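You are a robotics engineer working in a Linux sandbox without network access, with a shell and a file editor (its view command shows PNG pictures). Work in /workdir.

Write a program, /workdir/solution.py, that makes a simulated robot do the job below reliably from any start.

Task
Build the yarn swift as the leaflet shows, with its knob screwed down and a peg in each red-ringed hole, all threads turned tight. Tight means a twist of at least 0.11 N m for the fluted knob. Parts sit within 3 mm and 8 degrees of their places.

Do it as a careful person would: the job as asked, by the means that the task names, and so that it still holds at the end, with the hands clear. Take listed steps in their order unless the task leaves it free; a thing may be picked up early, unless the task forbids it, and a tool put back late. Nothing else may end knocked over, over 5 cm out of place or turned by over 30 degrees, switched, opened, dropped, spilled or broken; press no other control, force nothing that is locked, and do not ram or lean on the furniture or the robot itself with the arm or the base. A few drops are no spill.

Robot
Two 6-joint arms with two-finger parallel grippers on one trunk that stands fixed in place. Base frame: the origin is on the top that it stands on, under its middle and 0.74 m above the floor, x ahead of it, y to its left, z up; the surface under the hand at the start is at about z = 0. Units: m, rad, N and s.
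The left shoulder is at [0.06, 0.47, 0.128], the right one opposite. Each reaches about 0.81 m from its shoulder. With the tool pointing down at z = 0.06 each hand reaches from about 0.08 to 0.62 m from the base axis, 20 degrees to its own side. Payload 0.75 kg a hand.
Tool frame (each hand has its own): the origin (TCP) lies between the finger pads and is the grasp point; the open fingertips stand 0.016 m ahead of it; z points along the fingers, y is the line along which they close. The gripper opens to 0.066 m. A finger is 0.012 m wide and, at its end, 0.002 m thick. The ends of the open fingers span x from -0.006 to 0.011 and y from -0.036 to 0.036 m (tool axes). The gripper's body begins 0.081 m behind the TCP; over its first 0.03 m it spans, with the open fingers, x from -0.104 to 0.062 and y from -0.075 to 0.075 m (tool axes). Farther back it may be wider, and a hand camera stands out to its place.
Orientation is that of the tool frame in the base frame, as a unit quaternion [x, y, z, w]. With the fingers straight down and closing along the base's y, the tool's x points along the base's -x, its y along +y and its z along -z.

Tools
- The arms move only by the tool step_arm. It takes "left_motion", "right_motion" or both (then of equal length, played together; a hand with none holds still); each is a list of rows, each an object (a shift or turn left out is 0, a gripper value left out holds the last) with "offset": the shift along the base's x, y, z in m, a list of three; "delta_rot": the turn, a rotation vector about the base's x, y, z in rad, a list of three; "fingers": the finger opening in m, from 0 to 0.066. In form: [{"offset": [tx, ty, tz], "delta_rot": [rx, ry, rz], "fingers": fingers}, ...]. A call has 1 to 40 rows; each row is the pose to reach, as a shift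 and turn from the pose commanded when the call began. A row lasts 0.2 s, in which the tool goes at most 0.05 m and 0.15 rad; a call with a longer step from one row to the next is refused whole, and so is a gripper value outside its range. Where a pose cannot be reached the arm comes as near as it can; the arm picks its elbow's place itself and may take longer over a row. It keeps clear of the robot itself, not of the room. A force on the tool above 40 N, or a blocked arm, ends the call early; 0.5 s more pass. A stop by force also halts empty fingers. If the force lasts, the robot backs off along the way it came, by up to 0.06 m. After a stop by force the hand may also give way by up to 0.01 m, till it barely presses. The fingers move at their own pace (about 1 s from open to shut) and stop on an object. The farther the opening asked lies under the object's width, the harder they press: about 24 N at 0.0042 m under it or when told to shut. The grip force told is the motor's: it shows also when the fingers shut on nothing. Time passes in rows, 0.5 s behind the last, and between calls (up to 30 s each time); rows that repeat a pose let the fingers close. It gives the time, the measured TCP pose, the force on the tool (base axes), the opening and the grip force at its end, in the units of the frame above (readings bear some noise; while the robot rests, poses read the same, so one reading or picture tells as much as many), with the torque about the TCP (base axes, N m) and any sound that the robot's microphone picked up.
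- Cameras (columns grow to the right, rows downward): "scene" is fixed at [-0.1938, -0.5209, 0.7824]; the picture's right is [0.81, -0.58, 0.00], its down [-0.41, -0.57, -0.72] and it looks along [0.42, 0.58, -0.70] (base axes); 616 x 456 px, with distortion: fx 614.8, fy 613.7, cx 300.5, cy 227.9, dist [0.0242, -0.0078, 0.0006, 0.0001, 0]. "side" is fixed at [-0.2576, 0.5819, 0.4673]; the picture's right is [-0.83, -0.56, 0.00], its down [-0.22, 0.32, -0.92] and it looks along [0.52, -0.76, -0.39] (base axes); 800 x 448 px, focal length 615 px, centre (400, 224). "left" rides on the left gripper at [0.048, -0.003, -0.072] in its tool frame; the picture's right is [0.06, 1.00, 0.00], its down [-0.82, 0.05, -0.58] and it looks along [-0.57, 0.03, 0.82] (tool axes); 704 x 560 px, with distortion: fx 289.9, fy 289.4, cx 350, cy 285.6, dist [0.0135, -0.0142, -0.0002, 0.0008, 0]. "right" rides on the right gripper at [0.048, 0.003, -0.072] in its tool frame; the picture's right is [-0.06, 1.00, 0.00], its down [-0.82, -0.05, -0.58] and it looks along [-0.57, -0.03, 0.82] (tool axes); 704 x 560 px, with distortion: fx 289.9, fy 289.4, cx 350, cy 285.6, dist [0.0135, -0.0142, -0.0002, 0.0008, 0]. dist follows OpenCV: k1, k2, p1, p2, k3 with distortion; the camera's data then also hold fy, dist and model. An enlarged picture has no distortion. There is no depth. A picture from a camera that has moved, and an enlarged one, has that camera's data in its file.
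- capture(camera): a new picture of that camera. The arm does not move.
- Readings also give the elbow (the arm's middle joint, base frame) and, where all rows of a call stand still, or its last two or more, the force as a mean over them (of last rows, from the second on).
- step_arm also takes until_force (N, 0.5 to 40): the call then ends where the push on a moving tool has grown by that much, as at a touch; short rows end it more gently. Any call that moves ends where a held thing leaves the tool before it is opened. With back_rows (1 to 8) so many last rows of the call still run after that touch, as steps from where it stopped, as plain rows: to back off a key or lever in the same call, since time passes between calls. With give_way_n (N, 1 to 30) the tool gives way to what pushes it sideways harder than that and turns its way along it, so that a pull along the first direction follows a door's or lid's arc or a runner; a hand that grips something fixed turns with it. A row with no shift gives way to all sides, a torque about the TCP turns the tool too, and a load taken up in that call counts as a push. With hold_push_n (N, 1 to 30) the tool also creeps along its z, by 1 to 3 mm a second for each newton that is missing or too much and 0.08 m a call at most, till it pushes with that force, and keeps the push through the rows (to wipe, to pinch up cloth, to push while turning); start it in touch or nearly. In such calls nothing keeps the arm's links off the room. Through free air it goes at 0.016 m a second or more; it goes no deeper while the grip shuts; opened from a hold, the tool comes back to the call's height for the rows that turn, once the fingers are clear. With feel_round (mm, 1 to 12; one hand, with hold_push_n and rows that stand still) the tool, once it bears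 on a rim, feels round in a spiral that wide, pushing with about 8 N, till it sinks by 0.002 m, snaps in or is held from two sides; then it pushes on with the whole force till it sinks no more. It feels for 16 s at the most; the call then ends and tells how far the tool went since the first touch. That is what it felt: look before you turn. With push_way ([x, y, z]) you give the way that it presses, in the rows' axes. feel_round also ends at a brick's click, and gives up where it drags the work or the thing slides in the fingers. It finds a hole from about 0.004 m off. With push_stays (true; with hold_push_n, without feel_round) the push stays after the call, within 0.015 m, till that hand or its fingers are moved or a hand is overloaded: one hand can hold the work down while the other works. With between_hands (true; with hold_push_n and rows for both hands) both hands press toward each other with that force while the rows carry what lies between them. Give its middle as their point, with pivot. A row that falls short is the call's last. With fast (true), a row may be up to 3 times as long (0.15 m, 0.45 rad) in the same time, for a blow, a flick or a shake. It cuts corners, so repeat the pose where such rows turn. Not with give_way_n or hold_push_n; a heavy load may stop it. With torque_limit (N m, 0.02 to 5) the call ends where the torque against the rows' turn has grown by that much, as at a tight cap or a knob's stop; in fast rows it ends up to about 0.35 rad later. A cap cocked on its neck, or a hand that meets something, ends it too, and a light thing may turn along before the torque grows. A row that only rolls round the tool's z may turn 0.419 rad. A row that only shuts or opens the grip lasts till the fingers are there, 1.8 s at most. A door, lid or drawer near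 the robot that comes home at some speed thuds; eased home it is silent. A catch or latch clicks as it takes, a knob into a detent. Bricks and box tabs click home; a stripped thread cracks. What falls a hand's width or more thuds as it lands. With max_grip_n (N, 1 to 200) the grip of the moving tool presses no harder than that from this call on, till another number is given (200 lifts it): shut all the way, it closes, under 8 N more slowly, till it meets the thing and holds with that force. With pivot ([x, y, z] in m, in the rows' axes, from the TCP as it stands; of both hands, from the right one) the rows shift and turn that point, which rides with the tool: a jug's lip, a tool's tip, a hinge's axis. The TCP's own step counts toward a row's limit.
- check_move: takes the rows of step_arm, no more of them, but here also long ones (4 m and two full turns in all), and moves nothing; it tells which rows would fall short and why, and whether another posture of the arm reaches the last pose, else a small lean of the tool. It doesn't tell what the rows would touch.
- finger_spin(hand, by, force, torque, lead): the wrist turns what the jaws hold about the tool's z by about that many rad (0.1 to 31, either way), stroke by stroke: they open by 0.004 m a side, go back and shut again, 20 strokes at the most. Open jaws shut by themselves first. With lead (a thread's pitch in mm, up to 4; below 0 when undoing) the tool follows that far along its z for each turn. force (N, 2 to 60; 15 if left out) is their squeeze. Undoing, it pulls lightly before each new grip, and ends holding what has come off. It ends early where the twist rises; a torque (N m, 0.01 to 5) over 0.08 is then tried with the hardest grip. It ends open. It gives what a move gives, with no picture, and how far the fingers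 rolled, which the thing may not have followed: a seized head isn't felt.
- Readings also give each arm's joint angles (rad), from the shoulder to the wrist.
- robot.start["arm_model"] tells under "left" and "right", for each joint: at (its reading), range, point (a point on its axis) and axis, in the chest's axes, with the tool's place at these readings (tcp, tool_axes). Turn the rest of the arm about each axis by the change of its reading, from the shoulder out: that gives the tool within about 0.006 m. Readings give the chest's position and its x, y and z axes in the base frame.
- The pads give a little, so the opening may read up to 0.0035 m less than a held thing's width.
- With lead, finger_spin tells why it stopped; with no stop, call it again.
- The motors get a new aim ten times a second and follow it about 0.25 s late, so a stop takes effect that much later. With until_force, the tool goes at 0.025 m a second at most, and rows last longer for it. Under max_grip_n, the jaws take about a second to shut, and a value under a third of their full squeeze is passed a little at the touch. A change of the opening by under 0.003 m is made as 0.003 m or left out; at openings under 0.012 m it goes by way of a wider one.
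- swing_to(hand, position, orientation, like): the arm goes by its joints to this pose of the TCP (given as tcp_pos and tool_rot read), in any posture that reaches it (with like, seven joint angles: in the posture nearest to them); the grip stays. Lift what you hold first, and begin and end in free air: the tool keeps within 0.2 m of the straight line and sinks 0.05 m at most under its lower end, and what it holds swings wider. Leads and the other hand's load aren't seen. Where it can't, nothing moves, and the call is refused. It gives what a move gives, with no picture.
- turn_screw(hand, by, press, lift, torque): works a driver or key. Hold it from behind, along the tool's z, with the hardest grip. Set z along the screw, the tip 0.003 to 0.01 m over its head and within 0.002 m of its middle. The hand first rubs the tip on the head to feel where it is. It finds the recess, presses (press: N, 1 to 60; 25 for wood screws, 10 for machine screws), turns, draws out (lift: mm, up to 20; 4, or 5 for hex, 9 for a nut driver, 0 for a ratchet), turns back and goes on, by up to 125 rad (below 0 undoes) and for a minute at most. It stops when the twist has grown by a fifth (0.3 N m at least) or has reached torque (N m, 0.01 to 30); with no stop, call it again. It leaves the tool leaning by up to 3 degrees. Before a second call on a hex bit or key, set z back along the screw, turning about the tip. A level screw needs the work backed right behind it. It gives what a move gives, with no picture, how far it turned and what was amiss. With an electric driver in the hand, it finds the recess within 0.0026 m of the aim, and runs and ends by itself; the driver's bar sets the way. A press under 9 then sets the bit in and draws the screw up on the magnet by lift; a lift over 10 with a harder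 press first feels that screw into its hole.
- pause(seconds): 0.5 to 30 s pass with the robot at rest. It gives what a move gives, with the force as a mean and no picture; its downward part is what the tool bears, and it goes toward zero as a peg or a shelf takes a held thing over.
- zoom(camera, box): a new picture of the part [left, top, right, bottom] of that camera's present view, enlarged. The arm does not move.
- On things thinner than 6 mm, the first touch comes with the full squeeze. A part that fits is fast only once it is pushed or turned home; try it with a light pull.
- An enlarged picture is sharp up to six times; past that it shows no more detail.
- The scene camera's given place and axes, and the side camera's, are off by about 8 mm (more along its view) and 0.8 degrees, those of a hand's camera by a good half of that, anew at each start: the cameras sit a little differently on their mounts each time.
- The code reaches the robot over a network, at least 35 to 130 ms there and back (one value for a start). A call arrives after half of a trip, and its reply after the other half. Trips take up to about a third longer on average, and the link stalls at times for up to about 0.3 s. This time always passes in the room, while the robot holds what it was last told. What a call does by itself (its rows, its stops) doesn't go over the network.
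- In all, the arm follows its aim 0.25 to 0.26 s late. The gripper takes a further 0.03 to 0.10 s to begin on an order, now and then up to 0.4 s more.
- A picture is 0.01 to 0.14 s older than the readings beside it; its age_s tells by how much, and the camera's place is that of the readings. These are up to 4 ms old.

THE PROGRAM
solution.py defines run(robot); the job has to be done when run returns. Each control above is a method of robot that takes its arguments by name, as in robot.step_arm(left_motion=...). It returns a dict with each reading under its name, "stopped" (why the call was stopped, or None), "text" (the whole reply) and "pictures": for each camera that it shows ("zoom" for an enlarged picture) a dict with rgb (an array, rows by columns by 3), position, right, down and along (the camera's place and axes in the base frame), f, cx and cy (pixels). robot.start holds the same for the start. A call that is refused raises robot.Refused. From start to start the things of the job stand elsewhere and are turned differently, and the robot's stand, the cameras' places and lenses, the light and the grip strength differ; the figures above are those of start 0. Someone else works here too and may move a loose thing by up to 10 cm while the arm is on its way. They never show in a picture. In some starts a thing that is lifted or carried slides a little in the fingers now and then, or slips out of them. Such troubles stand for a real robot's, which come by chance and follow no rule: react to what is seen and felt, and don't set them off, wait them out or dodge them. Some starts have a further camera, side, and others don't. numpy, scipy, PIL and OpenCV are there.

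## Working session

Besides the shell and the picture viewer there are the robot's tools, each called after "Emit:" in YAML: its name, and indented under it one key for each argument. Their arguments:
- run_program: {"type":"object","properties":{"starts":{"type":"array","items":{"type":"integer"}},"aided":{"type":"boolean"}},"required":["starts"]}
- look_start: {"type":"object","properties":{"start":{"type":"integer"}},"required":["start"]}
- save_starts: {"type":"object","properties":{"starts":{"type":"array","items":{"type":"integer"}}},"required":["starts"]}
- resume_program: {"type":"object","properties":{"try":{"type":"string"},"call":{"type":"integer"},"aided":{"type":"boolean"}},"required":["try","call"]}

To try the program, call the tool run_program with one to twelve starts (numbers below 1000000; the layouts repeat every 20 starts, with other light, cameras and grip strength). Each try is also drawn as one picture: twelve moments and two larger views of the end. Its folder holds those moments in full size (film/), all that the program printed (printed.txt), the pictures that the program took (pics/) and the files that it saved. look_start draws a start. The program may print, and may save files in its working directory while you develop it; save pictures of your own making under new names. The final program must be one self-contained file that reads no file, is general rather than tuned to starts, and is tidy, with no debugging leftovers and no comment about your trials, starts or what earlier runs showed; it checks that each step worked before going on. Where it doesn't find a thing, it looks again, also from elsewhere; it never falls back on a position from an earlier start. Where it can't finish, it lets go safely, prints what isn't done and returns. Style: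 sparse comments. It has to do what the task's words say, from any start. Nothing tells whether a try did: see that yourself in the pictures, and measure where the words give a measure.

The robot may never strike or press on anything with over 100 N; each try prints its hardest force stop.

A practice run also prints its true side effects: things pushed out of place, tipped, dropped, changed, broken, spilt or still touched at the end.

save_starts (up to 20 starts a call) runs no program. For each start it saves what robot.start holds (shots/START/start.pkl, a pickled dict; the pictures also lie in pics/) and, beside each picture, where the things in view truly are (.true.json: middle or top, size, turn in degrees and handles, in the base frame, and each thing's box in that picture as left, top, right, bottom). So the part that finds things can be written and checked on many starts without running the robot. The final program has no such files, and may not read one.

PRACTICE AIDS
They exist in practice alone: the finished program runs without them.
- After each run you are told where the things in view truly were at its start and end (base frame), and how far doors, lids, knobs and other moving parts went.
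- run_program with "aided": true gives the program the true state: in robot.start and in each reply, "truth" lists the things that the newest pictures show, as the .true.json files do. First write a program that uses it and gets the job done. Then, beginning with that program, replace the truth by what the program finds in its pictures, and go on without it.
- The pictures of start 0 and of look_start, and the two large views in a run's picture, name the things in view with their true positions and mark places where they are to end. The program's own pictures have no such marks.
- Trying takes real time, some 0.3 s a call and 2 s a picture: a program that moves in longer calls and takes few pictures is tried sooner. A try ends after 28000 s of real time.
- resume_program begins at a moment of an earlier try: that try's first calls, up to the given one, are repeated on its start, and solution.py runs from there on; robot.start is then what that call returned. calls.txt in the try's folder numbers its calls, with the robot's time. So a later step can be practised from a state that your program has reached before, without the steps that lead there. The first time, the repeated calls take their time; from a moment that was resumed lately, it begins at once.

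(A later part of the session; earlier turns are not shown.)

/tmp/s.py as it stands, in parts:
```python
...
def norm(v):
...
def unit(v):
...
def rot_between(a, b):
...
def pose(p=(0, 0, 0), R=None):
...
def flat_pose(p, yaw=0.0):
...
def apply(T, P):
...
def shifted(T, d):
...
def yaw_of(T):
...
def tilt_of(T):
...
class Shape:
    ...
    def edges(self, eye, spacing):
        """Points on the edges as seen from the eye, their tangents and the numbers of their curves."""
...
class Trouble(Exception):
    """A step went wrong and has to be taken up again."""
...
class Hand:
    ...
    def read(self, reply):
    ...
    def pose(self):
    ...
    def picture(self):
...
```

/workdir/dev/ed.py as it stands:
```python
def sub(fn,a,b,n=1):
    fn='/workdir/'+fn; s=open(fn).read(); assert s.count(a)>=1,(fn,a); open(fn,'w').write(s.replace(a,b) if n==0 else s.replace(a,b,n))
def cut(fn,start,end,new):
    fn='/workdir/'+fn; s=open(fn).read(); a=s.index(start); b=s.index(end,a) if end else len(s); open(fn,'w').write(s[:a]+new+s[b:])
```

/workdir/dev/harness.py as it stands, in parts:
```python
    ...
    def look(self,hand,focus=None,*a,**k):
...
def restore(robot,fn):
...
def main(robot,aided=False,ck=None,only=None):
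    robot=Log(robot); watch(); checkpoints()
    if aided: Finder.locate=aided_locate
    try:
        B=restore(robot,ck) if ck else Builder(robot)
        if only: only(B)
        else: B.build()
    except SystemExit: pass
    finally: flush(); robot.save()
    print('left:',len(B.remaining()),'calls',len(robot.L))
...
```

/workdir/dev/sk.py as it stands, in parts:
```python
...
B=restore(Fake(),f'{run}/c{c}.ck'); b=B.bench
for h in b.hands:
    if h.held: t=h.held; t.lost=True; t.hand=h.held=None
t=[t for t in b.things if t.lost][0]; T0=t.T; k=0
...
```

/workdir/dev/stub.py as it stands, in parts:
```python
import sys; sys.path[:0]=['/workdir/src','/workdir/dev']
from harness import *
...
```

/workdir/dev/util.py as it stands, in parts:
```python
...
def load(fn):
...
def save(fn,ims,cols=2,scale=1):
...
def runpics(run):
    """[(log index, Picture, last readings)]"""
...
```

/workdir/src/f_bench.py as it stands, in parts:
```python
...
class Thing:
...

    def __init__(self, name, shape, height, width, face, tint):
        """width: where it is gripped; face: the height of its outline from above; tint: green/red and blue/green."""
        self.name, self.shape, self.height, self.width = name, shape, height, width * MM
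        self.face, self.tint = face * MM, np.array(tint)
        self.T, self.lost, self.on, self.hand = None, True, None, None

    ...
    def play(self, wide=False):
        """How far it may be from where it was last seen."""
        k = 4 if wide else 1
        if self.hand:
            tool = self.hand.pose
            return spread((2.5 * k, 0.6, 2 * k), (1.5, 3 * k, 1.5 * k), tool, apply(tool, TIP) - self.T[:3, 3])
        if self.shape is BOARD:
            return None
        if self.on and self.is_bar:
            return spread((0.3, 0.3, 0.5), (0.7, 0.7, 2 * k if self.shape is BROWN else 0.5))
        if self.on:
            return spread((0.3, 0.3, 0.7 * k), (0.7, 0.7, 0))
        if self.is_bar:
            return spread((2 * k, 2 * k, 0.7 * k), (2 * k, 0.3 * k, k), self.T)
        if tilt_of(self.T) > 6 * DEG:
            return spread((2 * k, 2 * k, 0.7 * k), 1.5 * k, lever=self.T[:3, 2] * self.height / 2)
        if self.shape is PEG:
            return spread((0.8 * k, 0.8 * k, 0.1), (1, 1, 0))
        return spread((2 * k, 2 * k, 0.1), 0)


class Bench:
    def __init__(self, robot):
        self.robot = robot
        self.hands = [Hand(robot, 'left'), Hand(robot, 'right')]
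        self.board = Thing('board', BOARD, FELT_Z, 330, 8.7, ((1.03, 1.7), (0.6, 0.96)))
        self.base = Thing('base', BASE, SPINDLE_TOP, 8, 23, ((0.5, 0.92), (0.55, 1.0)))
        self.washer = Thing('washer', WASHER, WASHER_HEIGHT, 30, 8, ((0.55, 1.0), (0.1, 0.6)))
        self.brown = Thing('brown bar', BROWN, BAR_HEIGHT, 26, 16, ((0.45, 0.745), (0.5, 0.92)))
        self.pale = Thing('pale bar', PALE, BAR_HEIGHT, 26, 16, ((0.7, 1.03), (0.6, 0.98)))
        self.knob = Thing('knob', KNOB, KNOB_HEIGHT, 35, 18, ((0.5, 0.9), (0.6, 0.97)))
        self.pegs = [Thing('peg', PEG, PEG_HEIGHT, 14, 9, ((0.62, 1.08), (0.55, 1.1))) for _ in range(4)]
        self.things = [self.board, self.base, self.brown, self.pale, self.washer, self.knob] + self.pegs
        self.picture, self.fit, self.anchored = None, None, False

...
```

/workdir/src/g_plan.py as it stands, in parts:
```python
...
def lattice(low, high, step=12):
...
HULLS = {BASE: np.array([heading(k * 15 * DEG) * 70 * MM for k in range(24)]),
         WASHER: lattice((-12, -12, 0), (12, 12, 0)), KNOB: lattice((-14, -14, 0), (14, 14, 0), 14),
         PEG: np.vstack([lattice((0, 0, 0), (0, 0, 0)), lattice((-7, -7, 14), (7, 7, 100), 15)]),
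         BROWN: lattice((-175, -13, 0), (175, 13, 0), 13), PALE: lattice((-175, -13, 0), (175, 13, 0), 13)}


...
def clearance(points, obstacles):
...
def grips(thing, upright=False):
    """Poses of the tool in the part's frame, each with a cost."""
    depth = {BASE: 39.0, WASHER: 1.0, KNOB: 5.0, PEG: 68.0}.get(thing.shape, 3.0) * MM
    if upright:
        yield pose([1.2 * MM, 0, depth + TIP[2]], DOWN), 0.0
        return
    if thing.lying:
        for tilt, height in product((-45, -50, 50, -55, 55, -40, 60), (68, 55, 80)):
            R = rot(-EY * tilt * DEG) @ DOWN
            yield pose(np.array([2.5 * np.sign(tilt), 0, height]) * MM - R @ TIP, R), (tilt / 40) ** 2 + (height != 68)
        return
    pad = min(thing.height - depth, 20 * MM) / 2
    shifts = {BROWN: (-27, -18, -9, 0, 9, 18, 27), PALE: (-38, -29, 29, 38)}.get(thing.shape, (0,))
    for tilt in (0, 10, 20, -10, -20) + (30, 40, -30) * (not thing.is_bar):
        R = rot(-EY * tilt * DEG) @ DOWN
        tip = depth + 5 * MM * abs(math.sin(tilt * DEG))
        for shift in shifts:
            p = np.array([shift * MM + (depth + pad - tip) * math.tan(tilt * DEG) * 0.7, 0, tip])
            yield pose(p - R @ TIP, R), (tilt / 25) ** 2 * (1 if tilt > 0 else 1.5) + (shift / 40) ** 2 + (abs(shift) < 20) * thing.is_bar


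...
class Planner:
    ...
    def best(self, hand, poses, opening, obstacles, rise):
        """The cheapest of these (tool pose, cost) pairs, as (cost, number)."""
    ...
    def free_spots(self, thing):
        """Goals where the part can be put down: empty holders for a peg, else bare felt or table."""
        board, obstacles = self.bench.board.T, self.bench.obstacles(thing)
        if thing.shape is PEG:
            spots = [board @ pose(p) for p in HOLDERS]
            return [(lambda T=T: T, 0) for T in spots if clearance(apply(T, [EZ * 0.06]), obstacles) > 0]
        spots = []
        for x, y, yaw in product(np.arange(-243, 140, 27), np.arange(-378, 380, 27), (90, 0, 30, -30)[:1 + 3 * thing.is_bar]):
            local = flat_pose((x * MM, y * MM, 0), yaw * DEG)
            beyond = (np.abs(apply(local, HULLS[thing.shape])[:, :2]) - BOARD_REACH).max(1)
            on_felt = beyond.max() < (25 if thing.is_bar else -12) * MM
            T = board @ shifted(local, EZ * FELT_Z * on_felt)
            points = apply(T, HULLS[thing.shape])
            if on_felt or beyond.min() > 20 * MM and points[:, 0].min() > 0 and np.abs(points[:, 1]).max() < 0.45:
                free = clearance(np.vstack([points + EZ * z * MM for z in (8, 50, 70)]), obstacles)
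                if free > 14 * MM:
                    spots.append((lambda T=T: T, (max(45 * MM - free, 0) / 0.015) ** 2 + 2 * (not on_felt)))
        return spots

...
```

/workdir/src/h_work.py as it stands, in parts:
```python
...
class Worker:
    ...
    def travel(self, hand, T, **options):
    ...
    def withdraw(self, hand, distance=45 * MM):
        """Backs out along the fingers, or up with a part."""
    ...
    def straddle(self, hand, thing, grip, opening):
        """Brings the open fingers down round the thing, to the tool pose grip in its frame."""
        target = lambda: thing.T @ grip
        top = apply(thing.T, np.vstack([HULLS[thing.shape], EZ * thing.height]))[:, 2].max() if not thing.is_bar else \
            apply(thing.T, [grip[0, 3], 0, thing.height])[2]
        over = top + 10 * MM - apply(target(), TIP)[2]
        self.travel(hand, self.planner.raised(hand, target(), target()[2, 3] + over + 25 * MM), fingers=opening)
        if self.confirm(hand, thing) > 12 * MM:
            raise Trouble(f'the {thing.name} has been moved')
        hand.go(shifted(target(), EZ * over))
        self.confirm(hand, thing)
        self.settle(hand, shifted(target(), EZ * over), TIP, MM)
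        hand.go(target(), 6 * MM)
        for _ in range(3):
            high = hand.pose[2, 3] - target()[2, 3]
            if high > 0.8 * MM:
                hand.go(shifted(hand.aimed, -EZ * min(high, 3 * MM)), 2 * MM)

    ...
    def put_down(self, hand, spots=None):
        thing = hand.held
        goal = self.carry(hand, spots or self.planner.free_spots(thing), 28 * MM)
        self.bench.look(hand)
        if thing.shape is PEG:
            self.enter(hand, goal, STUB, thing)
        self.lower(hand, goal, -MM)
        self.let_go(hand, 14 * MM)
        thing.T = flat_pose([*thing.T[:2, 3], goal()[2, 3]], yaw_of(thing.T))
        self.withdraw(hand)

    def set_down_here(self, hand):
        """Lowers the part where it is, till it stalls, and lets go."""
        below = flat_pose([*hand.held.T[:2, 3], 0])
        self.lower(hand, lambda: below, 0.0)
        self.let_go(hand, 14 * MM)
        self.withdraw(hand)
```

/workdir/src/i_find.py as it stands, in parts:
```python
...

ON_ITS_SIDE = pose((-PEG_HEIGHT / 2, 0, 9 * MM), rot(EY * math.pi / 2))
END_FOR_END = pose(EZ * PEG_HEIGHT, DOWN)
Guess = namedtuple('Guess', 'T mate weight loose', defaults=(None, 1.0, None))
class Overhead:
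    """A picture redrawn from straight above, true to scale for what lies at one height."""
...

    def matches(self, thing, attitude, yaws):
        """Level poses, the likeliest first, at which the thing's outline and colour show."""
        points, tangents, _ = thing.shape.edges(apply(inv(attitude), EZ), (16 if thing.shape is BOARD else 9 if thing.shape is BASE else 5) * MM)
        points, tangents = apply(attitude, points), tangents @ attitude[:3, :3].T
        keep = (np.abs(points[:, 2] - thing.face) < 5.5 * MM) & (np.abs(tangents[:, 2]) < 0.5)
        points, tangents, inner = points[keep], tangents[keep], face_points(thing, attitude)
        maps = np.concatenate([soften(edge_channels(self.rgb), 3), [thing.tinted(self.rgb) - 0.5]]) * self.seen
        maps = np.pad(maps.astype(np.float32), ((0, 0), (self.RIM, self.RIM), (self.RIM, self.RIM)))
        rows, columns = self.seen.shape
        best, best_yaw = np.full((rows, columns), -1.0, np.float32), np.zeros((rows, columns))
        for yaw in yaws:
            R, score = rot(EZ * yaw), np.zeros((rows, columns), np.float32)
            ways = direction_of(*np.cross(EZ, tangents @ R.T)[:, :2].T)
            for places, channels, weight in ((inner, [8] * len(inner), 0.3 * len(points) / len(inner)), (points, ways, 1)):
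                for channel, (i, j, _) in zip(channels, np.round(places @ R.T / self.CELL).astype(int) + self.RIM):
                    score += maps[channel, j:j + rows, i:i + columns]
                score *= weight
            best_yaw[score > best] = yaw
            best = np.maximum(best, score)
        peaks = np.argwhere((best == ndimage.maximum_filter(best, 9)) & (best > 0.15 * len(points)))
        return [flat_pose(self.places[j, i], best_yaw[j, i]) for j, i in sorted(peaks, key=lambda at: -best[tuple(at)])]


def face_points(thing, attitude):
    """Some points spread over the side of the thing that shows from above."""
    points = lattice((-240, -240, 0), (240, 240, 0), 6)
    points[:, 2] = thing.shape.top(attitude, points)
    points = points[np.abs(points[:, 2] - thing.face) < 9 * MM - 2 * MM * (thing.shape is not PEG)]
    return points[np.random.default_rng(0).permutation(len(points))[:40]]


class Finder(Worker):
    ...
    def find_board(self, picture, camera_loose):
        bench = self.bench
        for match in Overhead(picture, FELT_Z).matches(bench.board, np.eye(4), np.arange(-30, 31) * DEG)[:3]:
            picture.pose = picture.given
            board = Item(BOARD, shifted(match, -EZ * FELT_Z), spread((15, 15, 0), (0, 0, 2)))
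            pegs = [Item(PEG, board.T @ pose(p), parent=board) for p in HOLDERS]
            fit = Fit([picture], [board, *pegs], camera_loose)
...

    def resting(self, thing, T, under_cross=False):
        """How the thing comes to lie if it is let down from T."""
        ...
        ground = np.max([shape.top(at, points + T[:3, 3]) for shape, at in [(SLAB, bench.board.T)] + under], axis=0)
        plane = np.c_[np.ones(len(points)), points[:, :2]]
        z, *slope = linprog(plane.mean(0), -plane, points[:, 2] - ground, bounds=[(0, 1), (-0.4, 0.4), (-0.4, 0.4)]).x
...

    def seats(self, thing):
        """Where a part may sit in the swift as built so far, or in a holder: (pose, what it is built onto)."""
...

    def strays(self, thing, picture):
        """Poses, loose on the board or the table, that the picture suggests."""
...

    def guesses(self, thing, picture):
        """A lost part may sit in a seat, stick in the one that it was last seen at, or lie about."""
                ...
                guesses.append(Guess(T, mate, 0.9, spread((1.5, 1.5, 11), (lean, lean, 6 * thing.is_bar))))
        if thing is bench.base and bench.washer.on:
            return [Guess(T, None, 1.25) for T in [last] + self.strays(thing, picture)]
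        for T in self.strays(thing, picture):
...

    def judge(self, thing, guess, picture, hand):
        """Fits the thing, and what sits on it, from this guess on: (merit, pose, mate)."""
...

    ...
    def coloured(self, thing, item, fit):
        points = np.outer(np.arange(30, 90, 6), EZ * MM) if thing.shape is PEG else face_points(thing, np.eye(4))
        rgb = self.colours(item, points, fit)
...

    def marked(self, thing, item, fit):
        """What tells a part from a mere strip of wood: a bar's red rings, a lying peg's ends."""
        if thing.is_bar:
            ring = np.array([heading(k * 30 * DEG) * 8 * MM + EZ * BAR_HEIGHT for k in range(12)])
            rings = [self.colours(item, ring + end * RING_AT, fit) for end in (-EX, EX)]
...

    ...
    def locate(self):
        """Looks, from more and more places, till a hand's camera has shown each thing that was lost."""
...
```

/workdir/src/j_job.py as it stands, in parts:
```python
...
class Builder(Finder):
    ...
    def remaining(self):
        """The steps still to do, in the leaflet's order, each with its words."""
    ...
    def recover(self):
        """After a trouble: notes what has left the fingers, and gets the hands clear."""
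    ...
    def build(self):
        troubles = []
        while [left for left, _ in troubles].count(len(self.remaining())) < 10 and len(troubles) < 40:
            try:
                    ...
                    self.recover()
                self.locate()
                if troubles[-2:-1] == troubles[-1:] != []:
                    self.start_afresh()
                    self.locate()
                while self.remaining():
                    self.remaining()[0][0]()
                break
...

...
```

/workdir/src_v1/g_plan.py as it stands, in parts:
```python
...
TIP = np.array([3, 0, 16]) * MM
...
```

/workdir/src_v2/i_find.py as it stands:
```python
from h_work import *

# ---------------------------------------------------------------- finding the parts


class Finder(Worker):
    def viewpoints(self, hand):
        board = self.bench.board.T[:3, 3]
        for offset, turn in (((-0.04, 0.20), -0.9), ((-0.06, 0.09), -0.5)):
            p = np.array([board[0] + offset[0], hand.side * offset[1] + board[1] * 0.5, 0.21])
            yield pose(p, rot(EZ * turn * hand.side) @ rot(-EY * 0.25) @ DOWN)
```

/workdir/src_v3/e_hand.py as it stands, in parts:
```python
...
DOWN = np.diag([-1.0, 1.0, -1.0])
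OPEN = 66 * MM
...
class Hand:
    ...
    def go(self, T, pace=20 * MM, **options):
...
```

View /tmp/m.png

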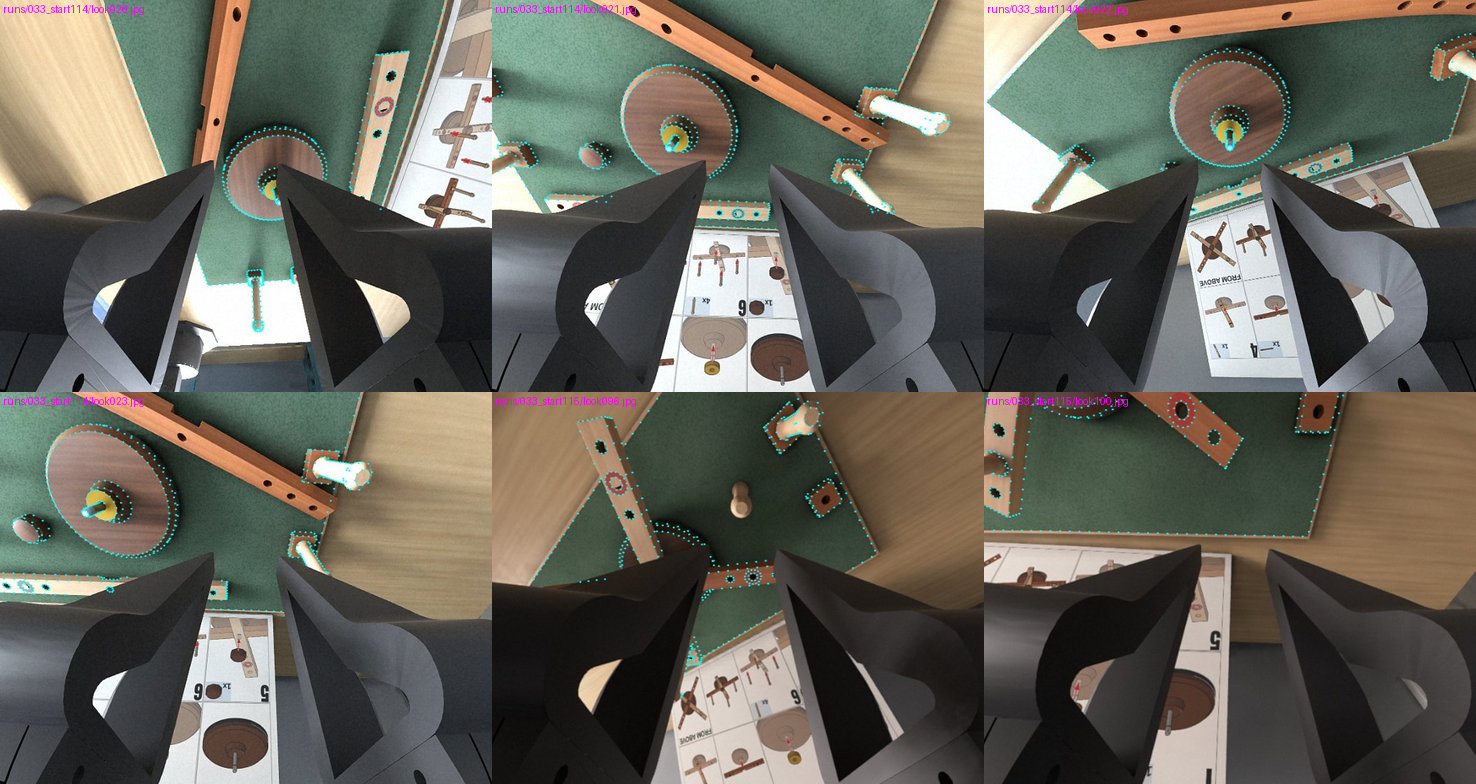

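```bash
cd /workdir; cp -r src src_v4; cd dev; cat > /tmp/e.py <<'E'
import sys; sys.path.insert(0,'/workdir/dev')
from ed import *
F='src/g_plan.py'
sub(F,"         BROWN: lattice((-175, -13, 0), (175, 13, 0), 13), PALE: lattice((-175, -13, 0), (175, 13, 0), 13)}\n",
"""         BROWN: lattice((-175, -13, 0), (175, 13, 16), 16), PALE: lattice((-175, -13, 0), (175, 13, 16), 16)}
ON_ITS_SIDE = pose((-PEG_HEIGHT / 2, 0, 9 * MM), rot(EY * math.pi / 2))
ON_EDGE = pose((0, BAR_HEIGHT / 2, 13 * MM), rot(EX * math.pi / 2))
""")
sub(F,"product((-45, -50, 50, -55, 55, -40, 60), (68, 55, 80)):","product((-40, -45, 50, -50, 55, -55, 60, 75, -75, 90, -90, 110, -110), (68, 55, 80)):")
sub(F,"(tilt / 40) ** 2 + (height != 68)","min((tilt / 40) ** 2, 3) + (height != 68)")
cut(F,'''        """Goals where the part can be put down''',"            beyond =",'''        """Goals where the part can be put down: bare felt or table, and for a peg the empty holders."""
        board, obstacles, spots = self.bench.board.T, self.bench.obstacles(thing), []
        attitude, yaws = np.eye(4), (90, 0, 30, -30) if thing.is_bar else (0,)
        if thing.shape is PEG:
            holders = [board @ pose(p) for p in HOLDERS]
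            spots = [(lambda T=T: T, 0) for T in holders if clearance(apply(T, [EZ * 0.06]), obstacles) > 0]
            attitude, yaws = ON_ITS_SIDE, (130, 180, 230) * thing.lying
        for x, y, yaw in product(np.arange(-243, 140, 27), np.arange(-378, 380, 27), yaws):
            local = flat_pose((x * MM, y * MM, 0), yaw * DEG) @ attitude
''')
F='src/h_work.py'
cut(F,"        top = apply(thing.T, np.vstack","        self.travel(hand, self.planner.raised",'''        points = apply(thing.T, np.vstack([HULLS[thing.shape], EZ * thing.height]))
        tip = apply(target(), TIP)
        over = points[np.linalg.norm((points - tip)[:, :2], axis=1) < 50 * MM, 2].max() + 10 * MM - tip[2]
''')
sub(F,"        if thing.shape is PEG:\n            self.enter","        if thing.shape is PEG and not thing.lying:\n            self.enter")
sub(F,"thing.T = flat_pose([*thing.T[:2, 3], goal()[2, 3]], yaw_of(thing.T))","thing.T = pose([*thing.T[:2, 3], goal()[2, 3]], rot_between(thing.T[:3, 2], goal()[:3, 2]) @ thing.T[:3, :3])")
sub(F,'''    def set_down_here(self''','''    def tip_over(self, bar):
        """Lays a bar that stands on its edge flat, by a push against the top of its upper face."""
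        edge = bar.T @ flat_pose((0, 0, 0), math.pi * (bar.T[2, 1] < 0)) @ inv(ON_EDGE)
        turns = [(rot(EZ * flip) @ rot(-EY * tilt * DEG) @ DOWN, (tilt / 25) ** 2) for flip in (0, math.pi) for tilt in (0, 20, -20)]
        poses = [(edge @ pose(np.array([x, 0, 18]) * MM - R @ TIP, R), cost + (x / 60) ** 2) for R, cost in turns for x in (0, 50, -50, 100, -100)]
        obstacles = self.bench.obstacles(bar)
        (cost, k), hand = min(((self.planner.best(hand, poses, OPEN, obstacles, 50 * MM), hand) for hand in self.bench.hands),
                              key=lambda way: way[0][0])
        if cost == math.inf:
            raise Trouble(f'the {bar.name} is out of reach')
        self.straddle(hand, bar, inv(bar.T) @ poses[k][0], 36 * MM)
        hand.go(shifted(hand.aimed, edge[:3, 1] * 36 * MM), 5 * MM)
        self.withdraw(hand)
        bar.lost = True

    def set_down_here(self''')
F='src/j_job.py'
sub(F,'''                self.locate()
                if troubles[-2:-1]''','''                self.locate()
                for bar in (self.bench.brown, self.bench.pale):
                    if bar.lying:
                        self.tip_over(bar)
                        self.locate()
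                if troubles[-2:-1]''')
sub(F,'''        troubles = []
        while [left for left, _ in troubles].count(len(self.remaining())) < 10 and len(troubles) < 40:''','''        troubles = []
        while len(troubles) < 30 and all(troubles.count(trouble) < 5 for trouble in troubles):''')
F='src/f_bench.py'
sub(F,"width, face, tint):","width, tint):")
sub(F,"width: where it is gripped; face: the height of its outline from above; tint: green/red and blue/green.","width: where it is gripped; tint: the ranges of green/red and blue/green.")
sub(F,"self.face, self.tint = face * MM, np.array(tint)\n        self.T,","self.tint = np.array(tint)\n        self.T,")
for a,b in (("330, 8.7,","330,"),("SPINDLE_TOP, 8, 23,","SPINDLE_TOP, 8,"),("WASHER_HEIGHT, 30, 8,","WASHER_HEIGHT, 30,"),("26, 16, ((0.45","26, ((0.45"),("26, 16, ((0.7","26, ((0.7"),("35, 18,","35,"),("14, 9, ((","14, ((")): sub(F,a,b)
F='src/i_find.py'
sub(F,"ON_ITS_SIDE = pose((-PEG_HEIGHT / 2, 0, 9 * MM), rot(EY * math.pi / 2))\n",'''Attitude = namedtuple('Attitude', 'T face yaws')
upright = lambda face, yaws=(0,): Attitude(np.eye(4), face * MM, yaws)
BAR_ATTITUDES = [upright(16, np.arange(0, 180, 1.5)), Attitude(ON_EDGE, 26 * MM, np.arange(0, 360, 2))]
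ATTITUDES = {BOARD: [upright(8.7, range(-30, 31))], BASE: [upright(23)], WASHER: [upright(8)], KNOB: [upright(18)],
             BROWN: BAR_ATTITUDES, PALE: BAR_ATTITUDES, PEG: [Attitude(ON_ITS_SIDE, 9 * MM, range(0, 360, 6)), upright(98)]}
''')
cut(F,"    def matches(self","        maps = np.conc",'''    def matches(self, thing, attitude):
        """Level poses, the likeliest first, at which the thing's outline and colour show."""
        points, tangents, _ = thing.shape.edges(apply(inv(attitude.T), EZ), {BOARD: 16, BASE: 9}.get(thing.shape, 5) * MM)
        points, tangents = apply(attitude.T, points), tangents @ attitude.T[:3, :3].T
        keep = (np.abs(points[:, 2] - attitude.face) < 5.5 * MM) & (np.abs(tangents[:, 2]) < 0.5)
        points, tangents, inner = points[keep], tangents[keep], face_points(thing, attitude)
''')
sub(F,"        for yaw in yaws:\n","        for yaw in np.array(attitude.yaws) * DEG:\n")
sub(F,"thing.shape.top(attitude, points)","thing.shape.top(attitude.T, points)")
sub(F,"np.abs(points[:, 2] - thing.face) < 9 * MM - 2","np.abs(points[:, 2] - attitude.face) < 9 * MM - 2")
sub(F,"matches(bench.board, np.eye(4), np.arange(-30, 31) * DEG)[:3]","matches(bench.board, *ATTITUDES[BOARD])[:3]")
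cut(F,"    def strays(self","    def guesses",'''    def strays(self, thing, attitude, picture):
        """Poses, loose on the board or the table, that the picture suggests."""
        eye, poses = picture.pose[:3, 3], []
        for match in Overhead(picture, FELT_Z + attitude.face).matches(thing, attitude)[:40]:
            for under_cross in (False, True)[:1 + bool(self.bench.mounted)]:
                seen, ground = match[:3, 3], FELT_Z
                for _ in range(2):
                    at = shifted(match, (eye - seen) * (ground - FELT_Z) / (eye[2] - seen[2]))
                    T = self.resting(thing, at @ attitude.T, under_cross)
                    ground = (T @ inv(attitude.T))[2, 3]
                free = clearance(apply(T, EZ * thing.height / 2)[None], self.bench.obstacles(thing))
                if ground < 0.07 and free > min(thing.height, thing.width) / 4 and all(norm(gap(T, P)) > MM for P in poses):
                    poses.append(T)
        return poses[:16 if attitude.T is ON_ITS_SIDE else 8]

''')
cut(F,"        if thing is bench.base and bench.washer.on:\n            return [Guess","    def judge",'''        usual = ATTITUDES[thing.shape][0]
        if thing is bench.base and bench.washer.on:
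            return [Guess(T, None, 1.25) for T in [last] + self.strays(thing, usual, picture)]
        for attitude in ATTITUDES[thing.shape][:1 if last is None else 2]:
            for T in self.strays(thing, attitude, picture):
                doubtful = thing.shape is PEG or thing.is_bar or T[2, 3] > FELT_Z + 6 * MM
                weight = 1.0 if not doubtful else 0.8 if self.wary else 0.95
                guesses += [Guess(T, None, weight)] + [Guess(T @ END_FOR_END, None, weight)] * (attitude.T is ON_ITS_SIDE)
        return guesses

''')
sub(F,"face_points(thing, np.eye(4))","face_points(thing, ATTITUDES[thing.shape][0])")
sub(F,"        if thing.is_bar:\n            ring =","        if thing.is_bar and tilt_of(item.T) < 50 * DEG:\n            ring =")
E
python /tmp/e.py; sed -i 's/    if h.held: t=h.held/    if h.held: t=h.held/' sk.py; ls ../runs/033_start114/*.ck | xargs -n1 basename | tr '\n' ' '; time python sk.py ../runs/033_start114 61 6; time python sk.py ../runs/033_start115 339 5;  python sk.py ../runs/032_start109 278 2
```

```text
c15.ck c161.ck c261.ck c361.ck c461.ck c47.ck c561.ck c59.ck c661.ck c761.ck c861.ck 343 left [(0.34, [510, 46, 13], [509, 46, 13], 88), (0.34, [510, 46, 13], [508, 33, 14], 93), (0.31, [512, -4, 13], [509, -3, 14], 89), (0.31, [508, 77, 13], [508, 77, 13], 92)]
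349 left [(0.42, [276, 244, 54], [293, 263, 50], 2), (0.3, [496, 252, 13], [504, 242, 14], 92)]
351 left [(0.38, [395, 62, 104], [397, 64, 104], 0), (0.3, [260, 318, 54], [261, 325, 54], 29), (0.27, [501, 121, 13], [503, 118, 14], 94), (0.26, [501, 121, 13], [502, 123, 13], 88)]
353 left [(0.31, [299, 222, 24], [302, 228, 24], 92), (0.29, [299, 222, 24], [302, 222, 24], 87), (0.28, [298, 228, 24], [302, 222, 25], 87)]
355 left [(0.37, [508, 46, 45], [501, 49, 44], 29), (0.37, [468, 146, 54], [494, 141, 56], 30), (0.35, [498, 78, 45], [499, 75, 46], 31), (0.33, [514, -16, 13], [515, -18, 14], 89)]Traceback (most recent call last):
  File "/workdir/dev/sk.py", line 5, in <module>
    B=restore(Fake(),f'{run}/c{c}.ck'); b=B.bench
  File "/workdir/dev/harness.py", line 82, in restore
    return U(open(fn,'rb')).load()
             ~~~~^^^^^^^^^
FileNotFoundError: [Errno 2] No such file or directory: '../runs/033_start114/c61.ck'

real	0m0.522s
user	0m0.540s
sys	0m0.088s

real	0m13.152s
user	0m21.381s
sys	0m0.179s
Traceback (most recent call last):
  File "/workdir/dev/sk.py", line 14, in <module>
    for g in B.guesses(t,pic):
             ~~~~~~~~~^^^^^^^
  File "/workdir/src/i_find.py", line 134, in guesses
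    weight = 1.0 if not doubtful else 0.8 if self.wary else 0.95
                                             ^^^^^^^^^
AttributeError: 'Builder' object has no attribute 'wary'. Did you mean: 'carry'?
```

```bash
cd /workdir/dev; sed -i 's/^for h in b.hands:$/B.wary=True\nfor h in b.hands:/' sk.py; python sk.py ../runs/033_start114 59 5; cat > t18.py <<'E'
from harness import *
run,c='../runs/033_start115',339
class Fake: Refused=KeyError; L=[]
B=restore(Fake(),f'{run}/c{c}.ck'); b=B.bench
for h in b.hands:
    if h.held: t=h.held; t.lost=True; t.hand=h.held=None
k=0; ims=[]
for i,fn,kw,last in runpics(run):
    cam=fn[:-4].split('_')[-1]
    if i>c and cam in('left','right') and k<8:
        k+=1; h=b.hands[cam=='right']; h.read(last); pic=load(fn); b.look(h,picture=pic)
        A=ATTITUDES[PEG][1]; O=Overhead(pic,FELT_Z+A.face); M=O.matches(t,A)
        print(i,len(M),[(j,(m[:2,3]/MM).round().tolist()) for j,m in enumerate(M) if norm(m[:2,3]-[.302,.257])<0.025], B.judge(t,Guess(flat_pose((.302,.257,.009))),pic,h)[0])
        ims.append(np.clip(O.rgb[330:490,80:240],0,255).astype(np.uint8))
save('/tmp/m.png',ims,4,2)
E
python t18.py
```

```text
63 left [(0.64, [332, 254, 22], [334, 256, 40], 89), (0.27, [349, 53, 59], [349, 53, 59], 0), (0.26, [349, 53, 59], [350, 53, 59], 0)]
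69 left [(0.47, [302, 178, 22], [301, 180, 36], 90), (0.44, [288, 146, 22], [284, 137, 37], 90), (0.39, [314, 210, 22], [311, 204, 35], 90), (0.29, [349, 53, 59], [347, 55, 59], 0)]
71 left [(0.56, [308, 196, 22], [307, 184, 11], 101), (0.55, [312, 208, 22], [316, 206, 12], 101), (0.36, [288, 148, 22], [290, 140, 8], 98), (0.26, [349, 53, 59], [348, 51, 59], 1)]
73 left [(0.63, [256, 66, 22], [257, 67, 27], 92), (0.36, [346, 290, 22], [345, 288, 26], 92), (0.32, [316, 216, 22], [317, 217, 27], 92), (0.3, [350, 53, 59], [350, 55, 59], 0)]
75 left [(0.58, [272, 144, 22], [278, 142, 16], 106), (0.57, [343, 319, 21], [348, 324, 23], 105), (0.47, [324, 240, 22], [323, 241, 11], 115), (0.42, [332, 294, 22], [337, 294, 21], 105)]
343 642 [(0, [294.0, 262.0])] 0.6859361518550475
349 342 [(0, [294.0, 262.0])] 0.7121971595655806
351 738 [(61, [310.0, 268.0]), (96, [286.0, 262.0]), (103, [314.0, 254.0])] 0.0
353 283 [(1, [292.0, 262.0])] 0.75
355 191 [] 0.0
357 433 [] 0.0
359 432 [(149, [282.0, 254.0]), (320, [316.0, 262.0]), (354, [316.0, 250.0])] 0.0
361 628 [(1, [292.0, 258.0])] 0.6458333333333333
```

View /tmp/m.png

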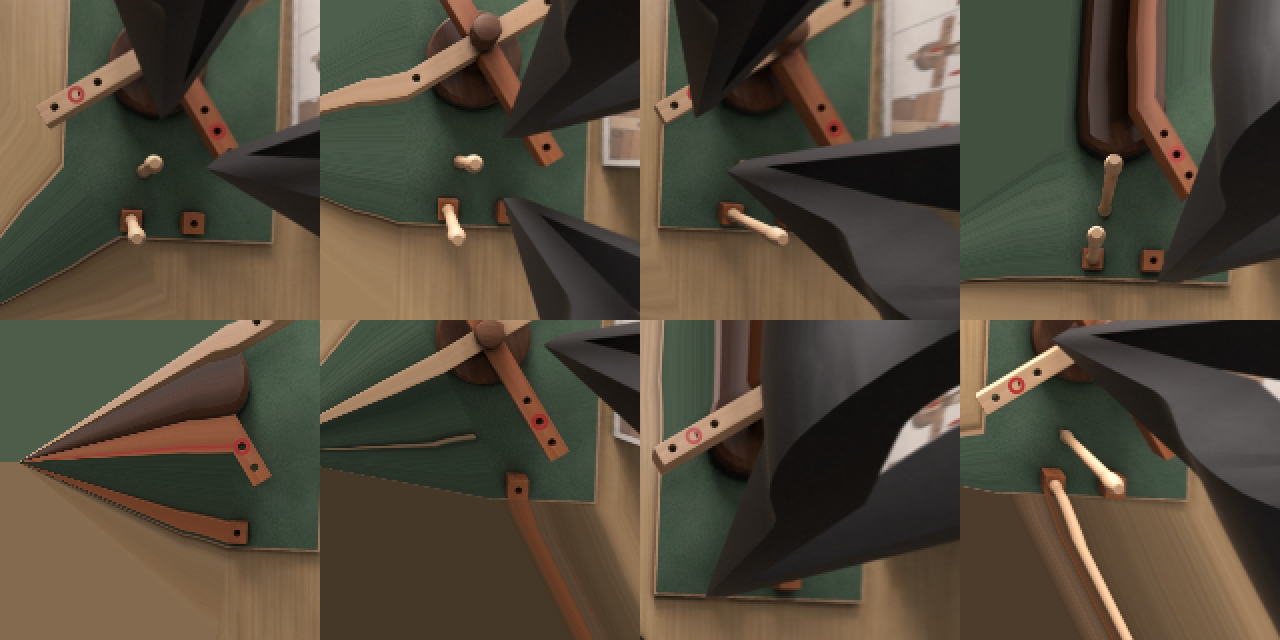

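```bash
cd /workdir/dev; cat > /tmp/e.py <<'E'
import sys; sys.path.insert(0,'/workdir/dev')
from ed import *
F='src/i_find.py'
cut(F,"        plane = np.c_[np.ones","    def seats",'''        plane = np.c_[np.ones(len(points)), points[:, :2], -points[:, :2]]
        z, *slope = linprog(plane.mean(0) + 1e-3, -plane, points[:, 2] - ground, bounds=[(-1, 1)] + [(0, 0.4)] * 4).x
        return pose([*T[:2, 3], z], rot_between(unit([*np.subtract(slope[:2], slope[2:]), 1]), EZ) @ T[:3, :3])

''')
sub('src/f_bench.py',"(2 * k, 0.3 * k, k), self.T)","(2 * k, 0.3 * k, k), rot(EZ * yaw_of(self.T)))")
E
python /tmp/e.py; python sk.py ../runs/033_start114 59 8; python sk.py ../runs/033_start115 339 4;  python sk.py ../runs/032_start109 278 2
```

```text
63 left [(0.63, [332, 254, 22], [330, 249, 21], 96), (0.25, [349, 53, 59], [349, 53, 59], 0)]
69 left [(0.53, [272, 144, 22], [282, 132, 24], 90), (0.47, [302, 178, 22], [301, 179, 28], 89), (0.46, [298, 216, 22], [306, 191, 29], 89), (0.45, [314, 210, 22], [308, 196, 28], 90)]
71 left [(0.43, [308, 196, 22], [309, 191, 16], 102), (0.38, [278, 122, 22], [283, 131, 18], 84), (0.34, [256, 68, 22], [268, 89, 18], 98), (0.28, [349, 53, 59], [348, 51, 59], 0)]
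73 left [(0.64, [256, 66, 22], [257, 67, 24], 91), (0.44, [298, 170, 22], [298, 168, 25], 85), (0.42, [302, 180, 22], [302, 177, 25], 85), (0.39, [308, 194, 22], [303, 180, 25], 85)]
75 left [(0.56, [343, 319, 21], [348, 321, 19], 105), (0.5, [272, 144, 22], [277, 142, 18], 107), (0.42, [332, 294, 22], [337, 293, 19], 105), (0.39, [324, 274, 22], [332, 281, 19], 105)]
77 left [(0.71, [270, 142, 22], [280, 140, 18], 118), (0.56, [260, 116, 22], [275, 127, 18], 118), (0.48, [234, 50, 22], [237, 50, 23], 77), (0.41, [350, 53, 59], [350, 52, 59], 0)]
79 left []
81 left []
343 left [(0.55, [294, 262, 61], [293, 263, 61], 0), (0.34, [510, 46, 13], [509, 46, 13], 88), (0.34, [510, 46, 13], [508, 33, 14], 93), (0.31, [512, -4, 13], [509, -3, 14], 89)]
349 left [(0.57, [294, 262, 61], [293, 263, 61], 0), (0.3, [496, 252, 13], [504, 242, 14], 92)]
351 left [(0.38, [395, 62, 104], [397, 64, 104], 0), (0.3, [321, 124, 95], [320, 126, 95], 0), (0.27, [501, 121, 13], [503, 118, 14], 94), (0.26, [501, 121, 13], [502, 123, 13], 88)]
353 left [(0.62, [292, 262, 61], [293, 263, 61], 0), (0.31, [299, 222, 24], [302, 228, 24], 92), (0.29, [299, 222, 24], [302, 222, 24], 87), (0.28, [298, 228, 24], [302, 222, 25], 87)]
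282 left [(0.62, [428, 106, 26], [425, 108, 29], 77), (0.61, [422, 116, 27], [425, 108, 29], 76), (0.54, [428, 106, 26], [421, 100, 29], 100), (0.53, [422, 116, 27], [421, 100, 29], 103)]
288 left [(0.6, [429, 106, 26], [426, 108, 28], 78), (0.6, [417, 118, 28], [425, 108, 29], 78), (0.57, [417, 118, 28], [422, 101, 30], 100), (0.54, [429, 106, 26], [422, 100, 28], 99)]
```

```bash
cd /workdir/dev; python - <<'E'
from ed import *
sub('src/i_find.py',"        if thing.is_bar and tilt_of(item.T) < 50 * DEG:\n","        if thing.is_bar:\n")
E
python sk.py ../runs/033_start114 59 12; cat > ../solution.py <<'E'
import sys; sys.path[:0]=['/workdir/src','/workdir/dev']
from harness import *
def run(robot):
    main(robot,ck=open('/tmp/ck.txt').read().strip())
E
echo /workdir/runs/033_start114/c59.ck > /tmp/ck.txt; sed -n '58,62p' ../runs/033_start114/calls.txt | cut -c1-150
python - <<'E'
from ed import *
sub('dev/harness.py',"        if only: only(B)\n","        if ck and not only and any(h.held and not h.grips or h.held and h.width<0.002 for h in B.bench.hands) or ck and any(t.lost for t in B.bench.things): B.recover()\n        if only: only(B)\n")
E
```

```text
63 left [(0.44, [332, 254, 22], [330, 249, 21], 96), (0.25, [349, 53, 59], [349, 53, 59], 0)]
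69 left [(0.37, [272, 144, 22], [282, 132, 24], 90), (0.33, [302, 178, 22], [301, 179, 28], 89), (0.32, [298, 216, 22], [306, 191, 29], 89), (0.31, [314, 210, 22], [308, 196, 28], 90)]
71 left [(0.3, [308, 196, 22], [309, 191, 16], 102), (0.28, [349, 53, 59], [348, 51, 59], 0), (0.28, [349, 53, 59], [348, 51, 59], 0), (0.27, [278, 122, 22], [283, 131, 18], 84)]
73 left [(0.45, [256, 66, 22], [257, 67, 24], 91), (0.32, [350, 53, 59], [350, 55, 59], 0), (0.31, [298, 170, 22], [298, 168, 25], 85), (0.29, [350, 53, 59], [350, 54, 59], 0)]
75 left [(0.39, [343, 319, 21], [348, 321, 19], 105), (0.35, [272, 144, 22], [277, 142, 18], 107), (0.31, [349, 53, 59], [351, 52, 59], 0), (0.31, [349, 53, 59], [350, 52, 59], 1)]
77 left [(0.5, [270, 142, 22], [280, 140, 18], 118), (0.41, [350, 53, 59], [350, 52, 59], 0), (0.4, [350, 53, 59], [350, 52, 59], 0), (0.39, [350, 53, 59], [349, 53, 59], 0)]
79 left []
81 left []
85 right [(0.4, [270, 124, 22], [271, 120, 21], 133), (0.4, [250, 74, 22], [255, 78, 22], 133), (0.36, [218, 16, 22], [230, 16, 22], 133), (0.3, [234, 32, 22], [243, 31, 18], 111)]
89 left [(0.31, [349, 53, 59], [349, 53, 59], 0), (0.29, [349, 53, 59], [349, 53, 59], 0), (0.29, [290, 148, 22], [282, 139, 18], 110), (0.28, [349, 53, 59], [349, 54, 59], 0)]
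93 right [(0.31, [349, 53, 59], [349, 54, 59], 1), (0.29, [349, 53, 59], [350, 54, 59], 0), (0.28, [349, 53, 59], [350, 53, 59], 0), (0.27, [349, 53, 59], [350, 54, 59], 0)]
97 left [(0.45, [272, 146, 22], [281, 139, 20], 125), (0.39, [349, 53, 59], [350, 54, 59], 1), (0.36, [349, 53, 59], [349, 54, 59], 0), (0.36, [349, 53, 59], [349, 54, 59], 0)]
58 131.7 s step_arm
59 133.1 s step_arm
60 134.6 s pause
61 136.0 s step_arm
62 138.2 s step_arm
```

```bash
cd /workdir/dev; python - <<'E'
from ed import *
F='src/h_work.py'
cut(F,"        edge = bar.T @ flat_pose","        obstacles = self.bench.obstacles(bar)",'''        poses = []
        for along, flip, tilt in product((0, 50, -50, 100, -100), (0, math.pi), (0, 20, -20)):
            R = rot(EZ * (yaw_of(bar.T) + flip)) @ rot(-EY * tilt * DEG) @ DOWN
            tip = apply(bar.T, [along * MM, 0, BAR_HEIGHT / 2]) + EZ * 5 * MM
            poses.append((pose(tip - R @ TIP, R), (tilt / 25) ** 2 + (along / 60) ** 2))
''')
sub(F,"poses[k][0], 36 * MM)\n        hand.go(shifted(hand.aimed, edge[:3, 1] * 36 * MM), 5 * MM)","poses[k][0], 42 * MM)\n        hand.go(shifted(hand.aimed, -unit(bar.T[:3, 2] * [1, 1, 0]) * 45 * MM), 5 * MM)")
E
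```

```text
(no output)
```

Emit:
resume_program:
  try: "033_start114"
  call: 59

```text
start 114: the program ran to its end; ended at 811 s after 169 calls; force stops 0; side effects: none; picture: runs/034_start114/film.png
truly, at the start (base frame, m): swift base middle [0.35, 0.05, 0.044], turned -90.0 degrees; thick bearing washer middle [0.392, 0.22, 0.013], turned 70.0 degrees; brown swift arm middle [0.223, 0.308, 0.017], turned -82.0 degrees; pale swift arm middle [0.476, 0.004, 0.017], turned -90.0 degrees; skein peg middle [0.395, -0.18, 0.063], turned -90.0 degrees; skein peg middle [0.395, 0.28, 0.063], turned -90.0 degrees; skein peg middle [0.305, -0.18, 0.063], turned -90.0 degrees; skein peg middle [0.305, 0.28, 0.063], turned -90.0 degrees; fluted knob middle [0.39, -0.071, 0.02], turned 40.0 degrees; green felt board middle [0.36, 0.05, 0.013], turned -90.0 degrees; swift leaflet middle [0.63, 0.05, 0.133], turned -90.0 degrees
truly, at the end (base frame, m): swift base middle [0.369, 0.037, 0.044], turned -92.0 degrees; thick bearing washer middle [0.369, 0.037, 0.047], turned 139.0 degrees; brown swift arm middle [0.317, 0.115, 0.024], turned -118.0 degrees; pale swift arm middle [0.492, -0.014, 0.017], turned -92.0 degrees; skein peg middle [0.402, -0.193, 0.063], turned -93.0 degrees; skein peg middle [0.425, 0.266, 0.063], turned -93.0 degrees; skein peg middle [0.312, -0.189, 0.063], turned -93.0 degrees; skein peg middle [0.335, 0.27, 0.063], turned -93.0 degrees; fluted knob middle [0.402, -0.084, 0.02], turned 37.0 degrees
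{bro l0.42 [334, 239, 22]} {bro l0.42 [243, 12, 24]} {bro l0.38 [315, 184, 18]} {bro l0.35 [285, 139, 20]} {bro l0.50 [286, 138, 23]} {bro l0.49 [303, 129, 24]} {bro l0.46 [302, 130, 23]} {bro l0.47 [303, 130, 23]} {bro l0.39 [350, 53, 51]} {bro l0.65 [301, 131, 22]} ![the brown bar is out of reach L14] {bro l0.46 [298, 133, 25]} {bro l0.50 [298, 131, 23]} {peg l0.78 [307, 282, 11]} ![the brown bar is out of reach L18] {bro l0.49 [299, 140, 27]} {bro l0.53 [293, 130, 24]} ![the brown bar is out of reach L26] {bro l0.50 [299, 137, 26]} ![the brown bar is out of reach L33] {bro l0.34 [316, 134, 20]} {bro l0.38 [294, 127, 12]} {bro l0.33 [302, 148, 30]} {bro l0.45 [299, 125, 18]} {bro l0.37 [352, 52, 51]} {bro l0.45 [289, 129, 28]} {bro l0.38 [295, 126, 10]} {bro r0.36 [258, 22, 41]} {bro l0.34 [350, 53, 51]} {bro r0.35 [283, 109, 38]} {bro r0.32 [349, 53, 51]} {bro l0.87 [299, 124, 19]} ![the brown bar is out of reach L57] ![Not done: brown bar on the washer L57] ![Not done: pale bar across the brown one L57] ![Not done: knob on the thread L57] ![Not done: knob turned tight L57] ![Not done: a peg in a red-ringed hole L57] ![Not done: a peg in a red-ringed hole L57] ![Not done: a peg in a red-ringed hole L57] ![Not done: a peg in a red-ringed hole L57]
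left: 8 calls 170
```

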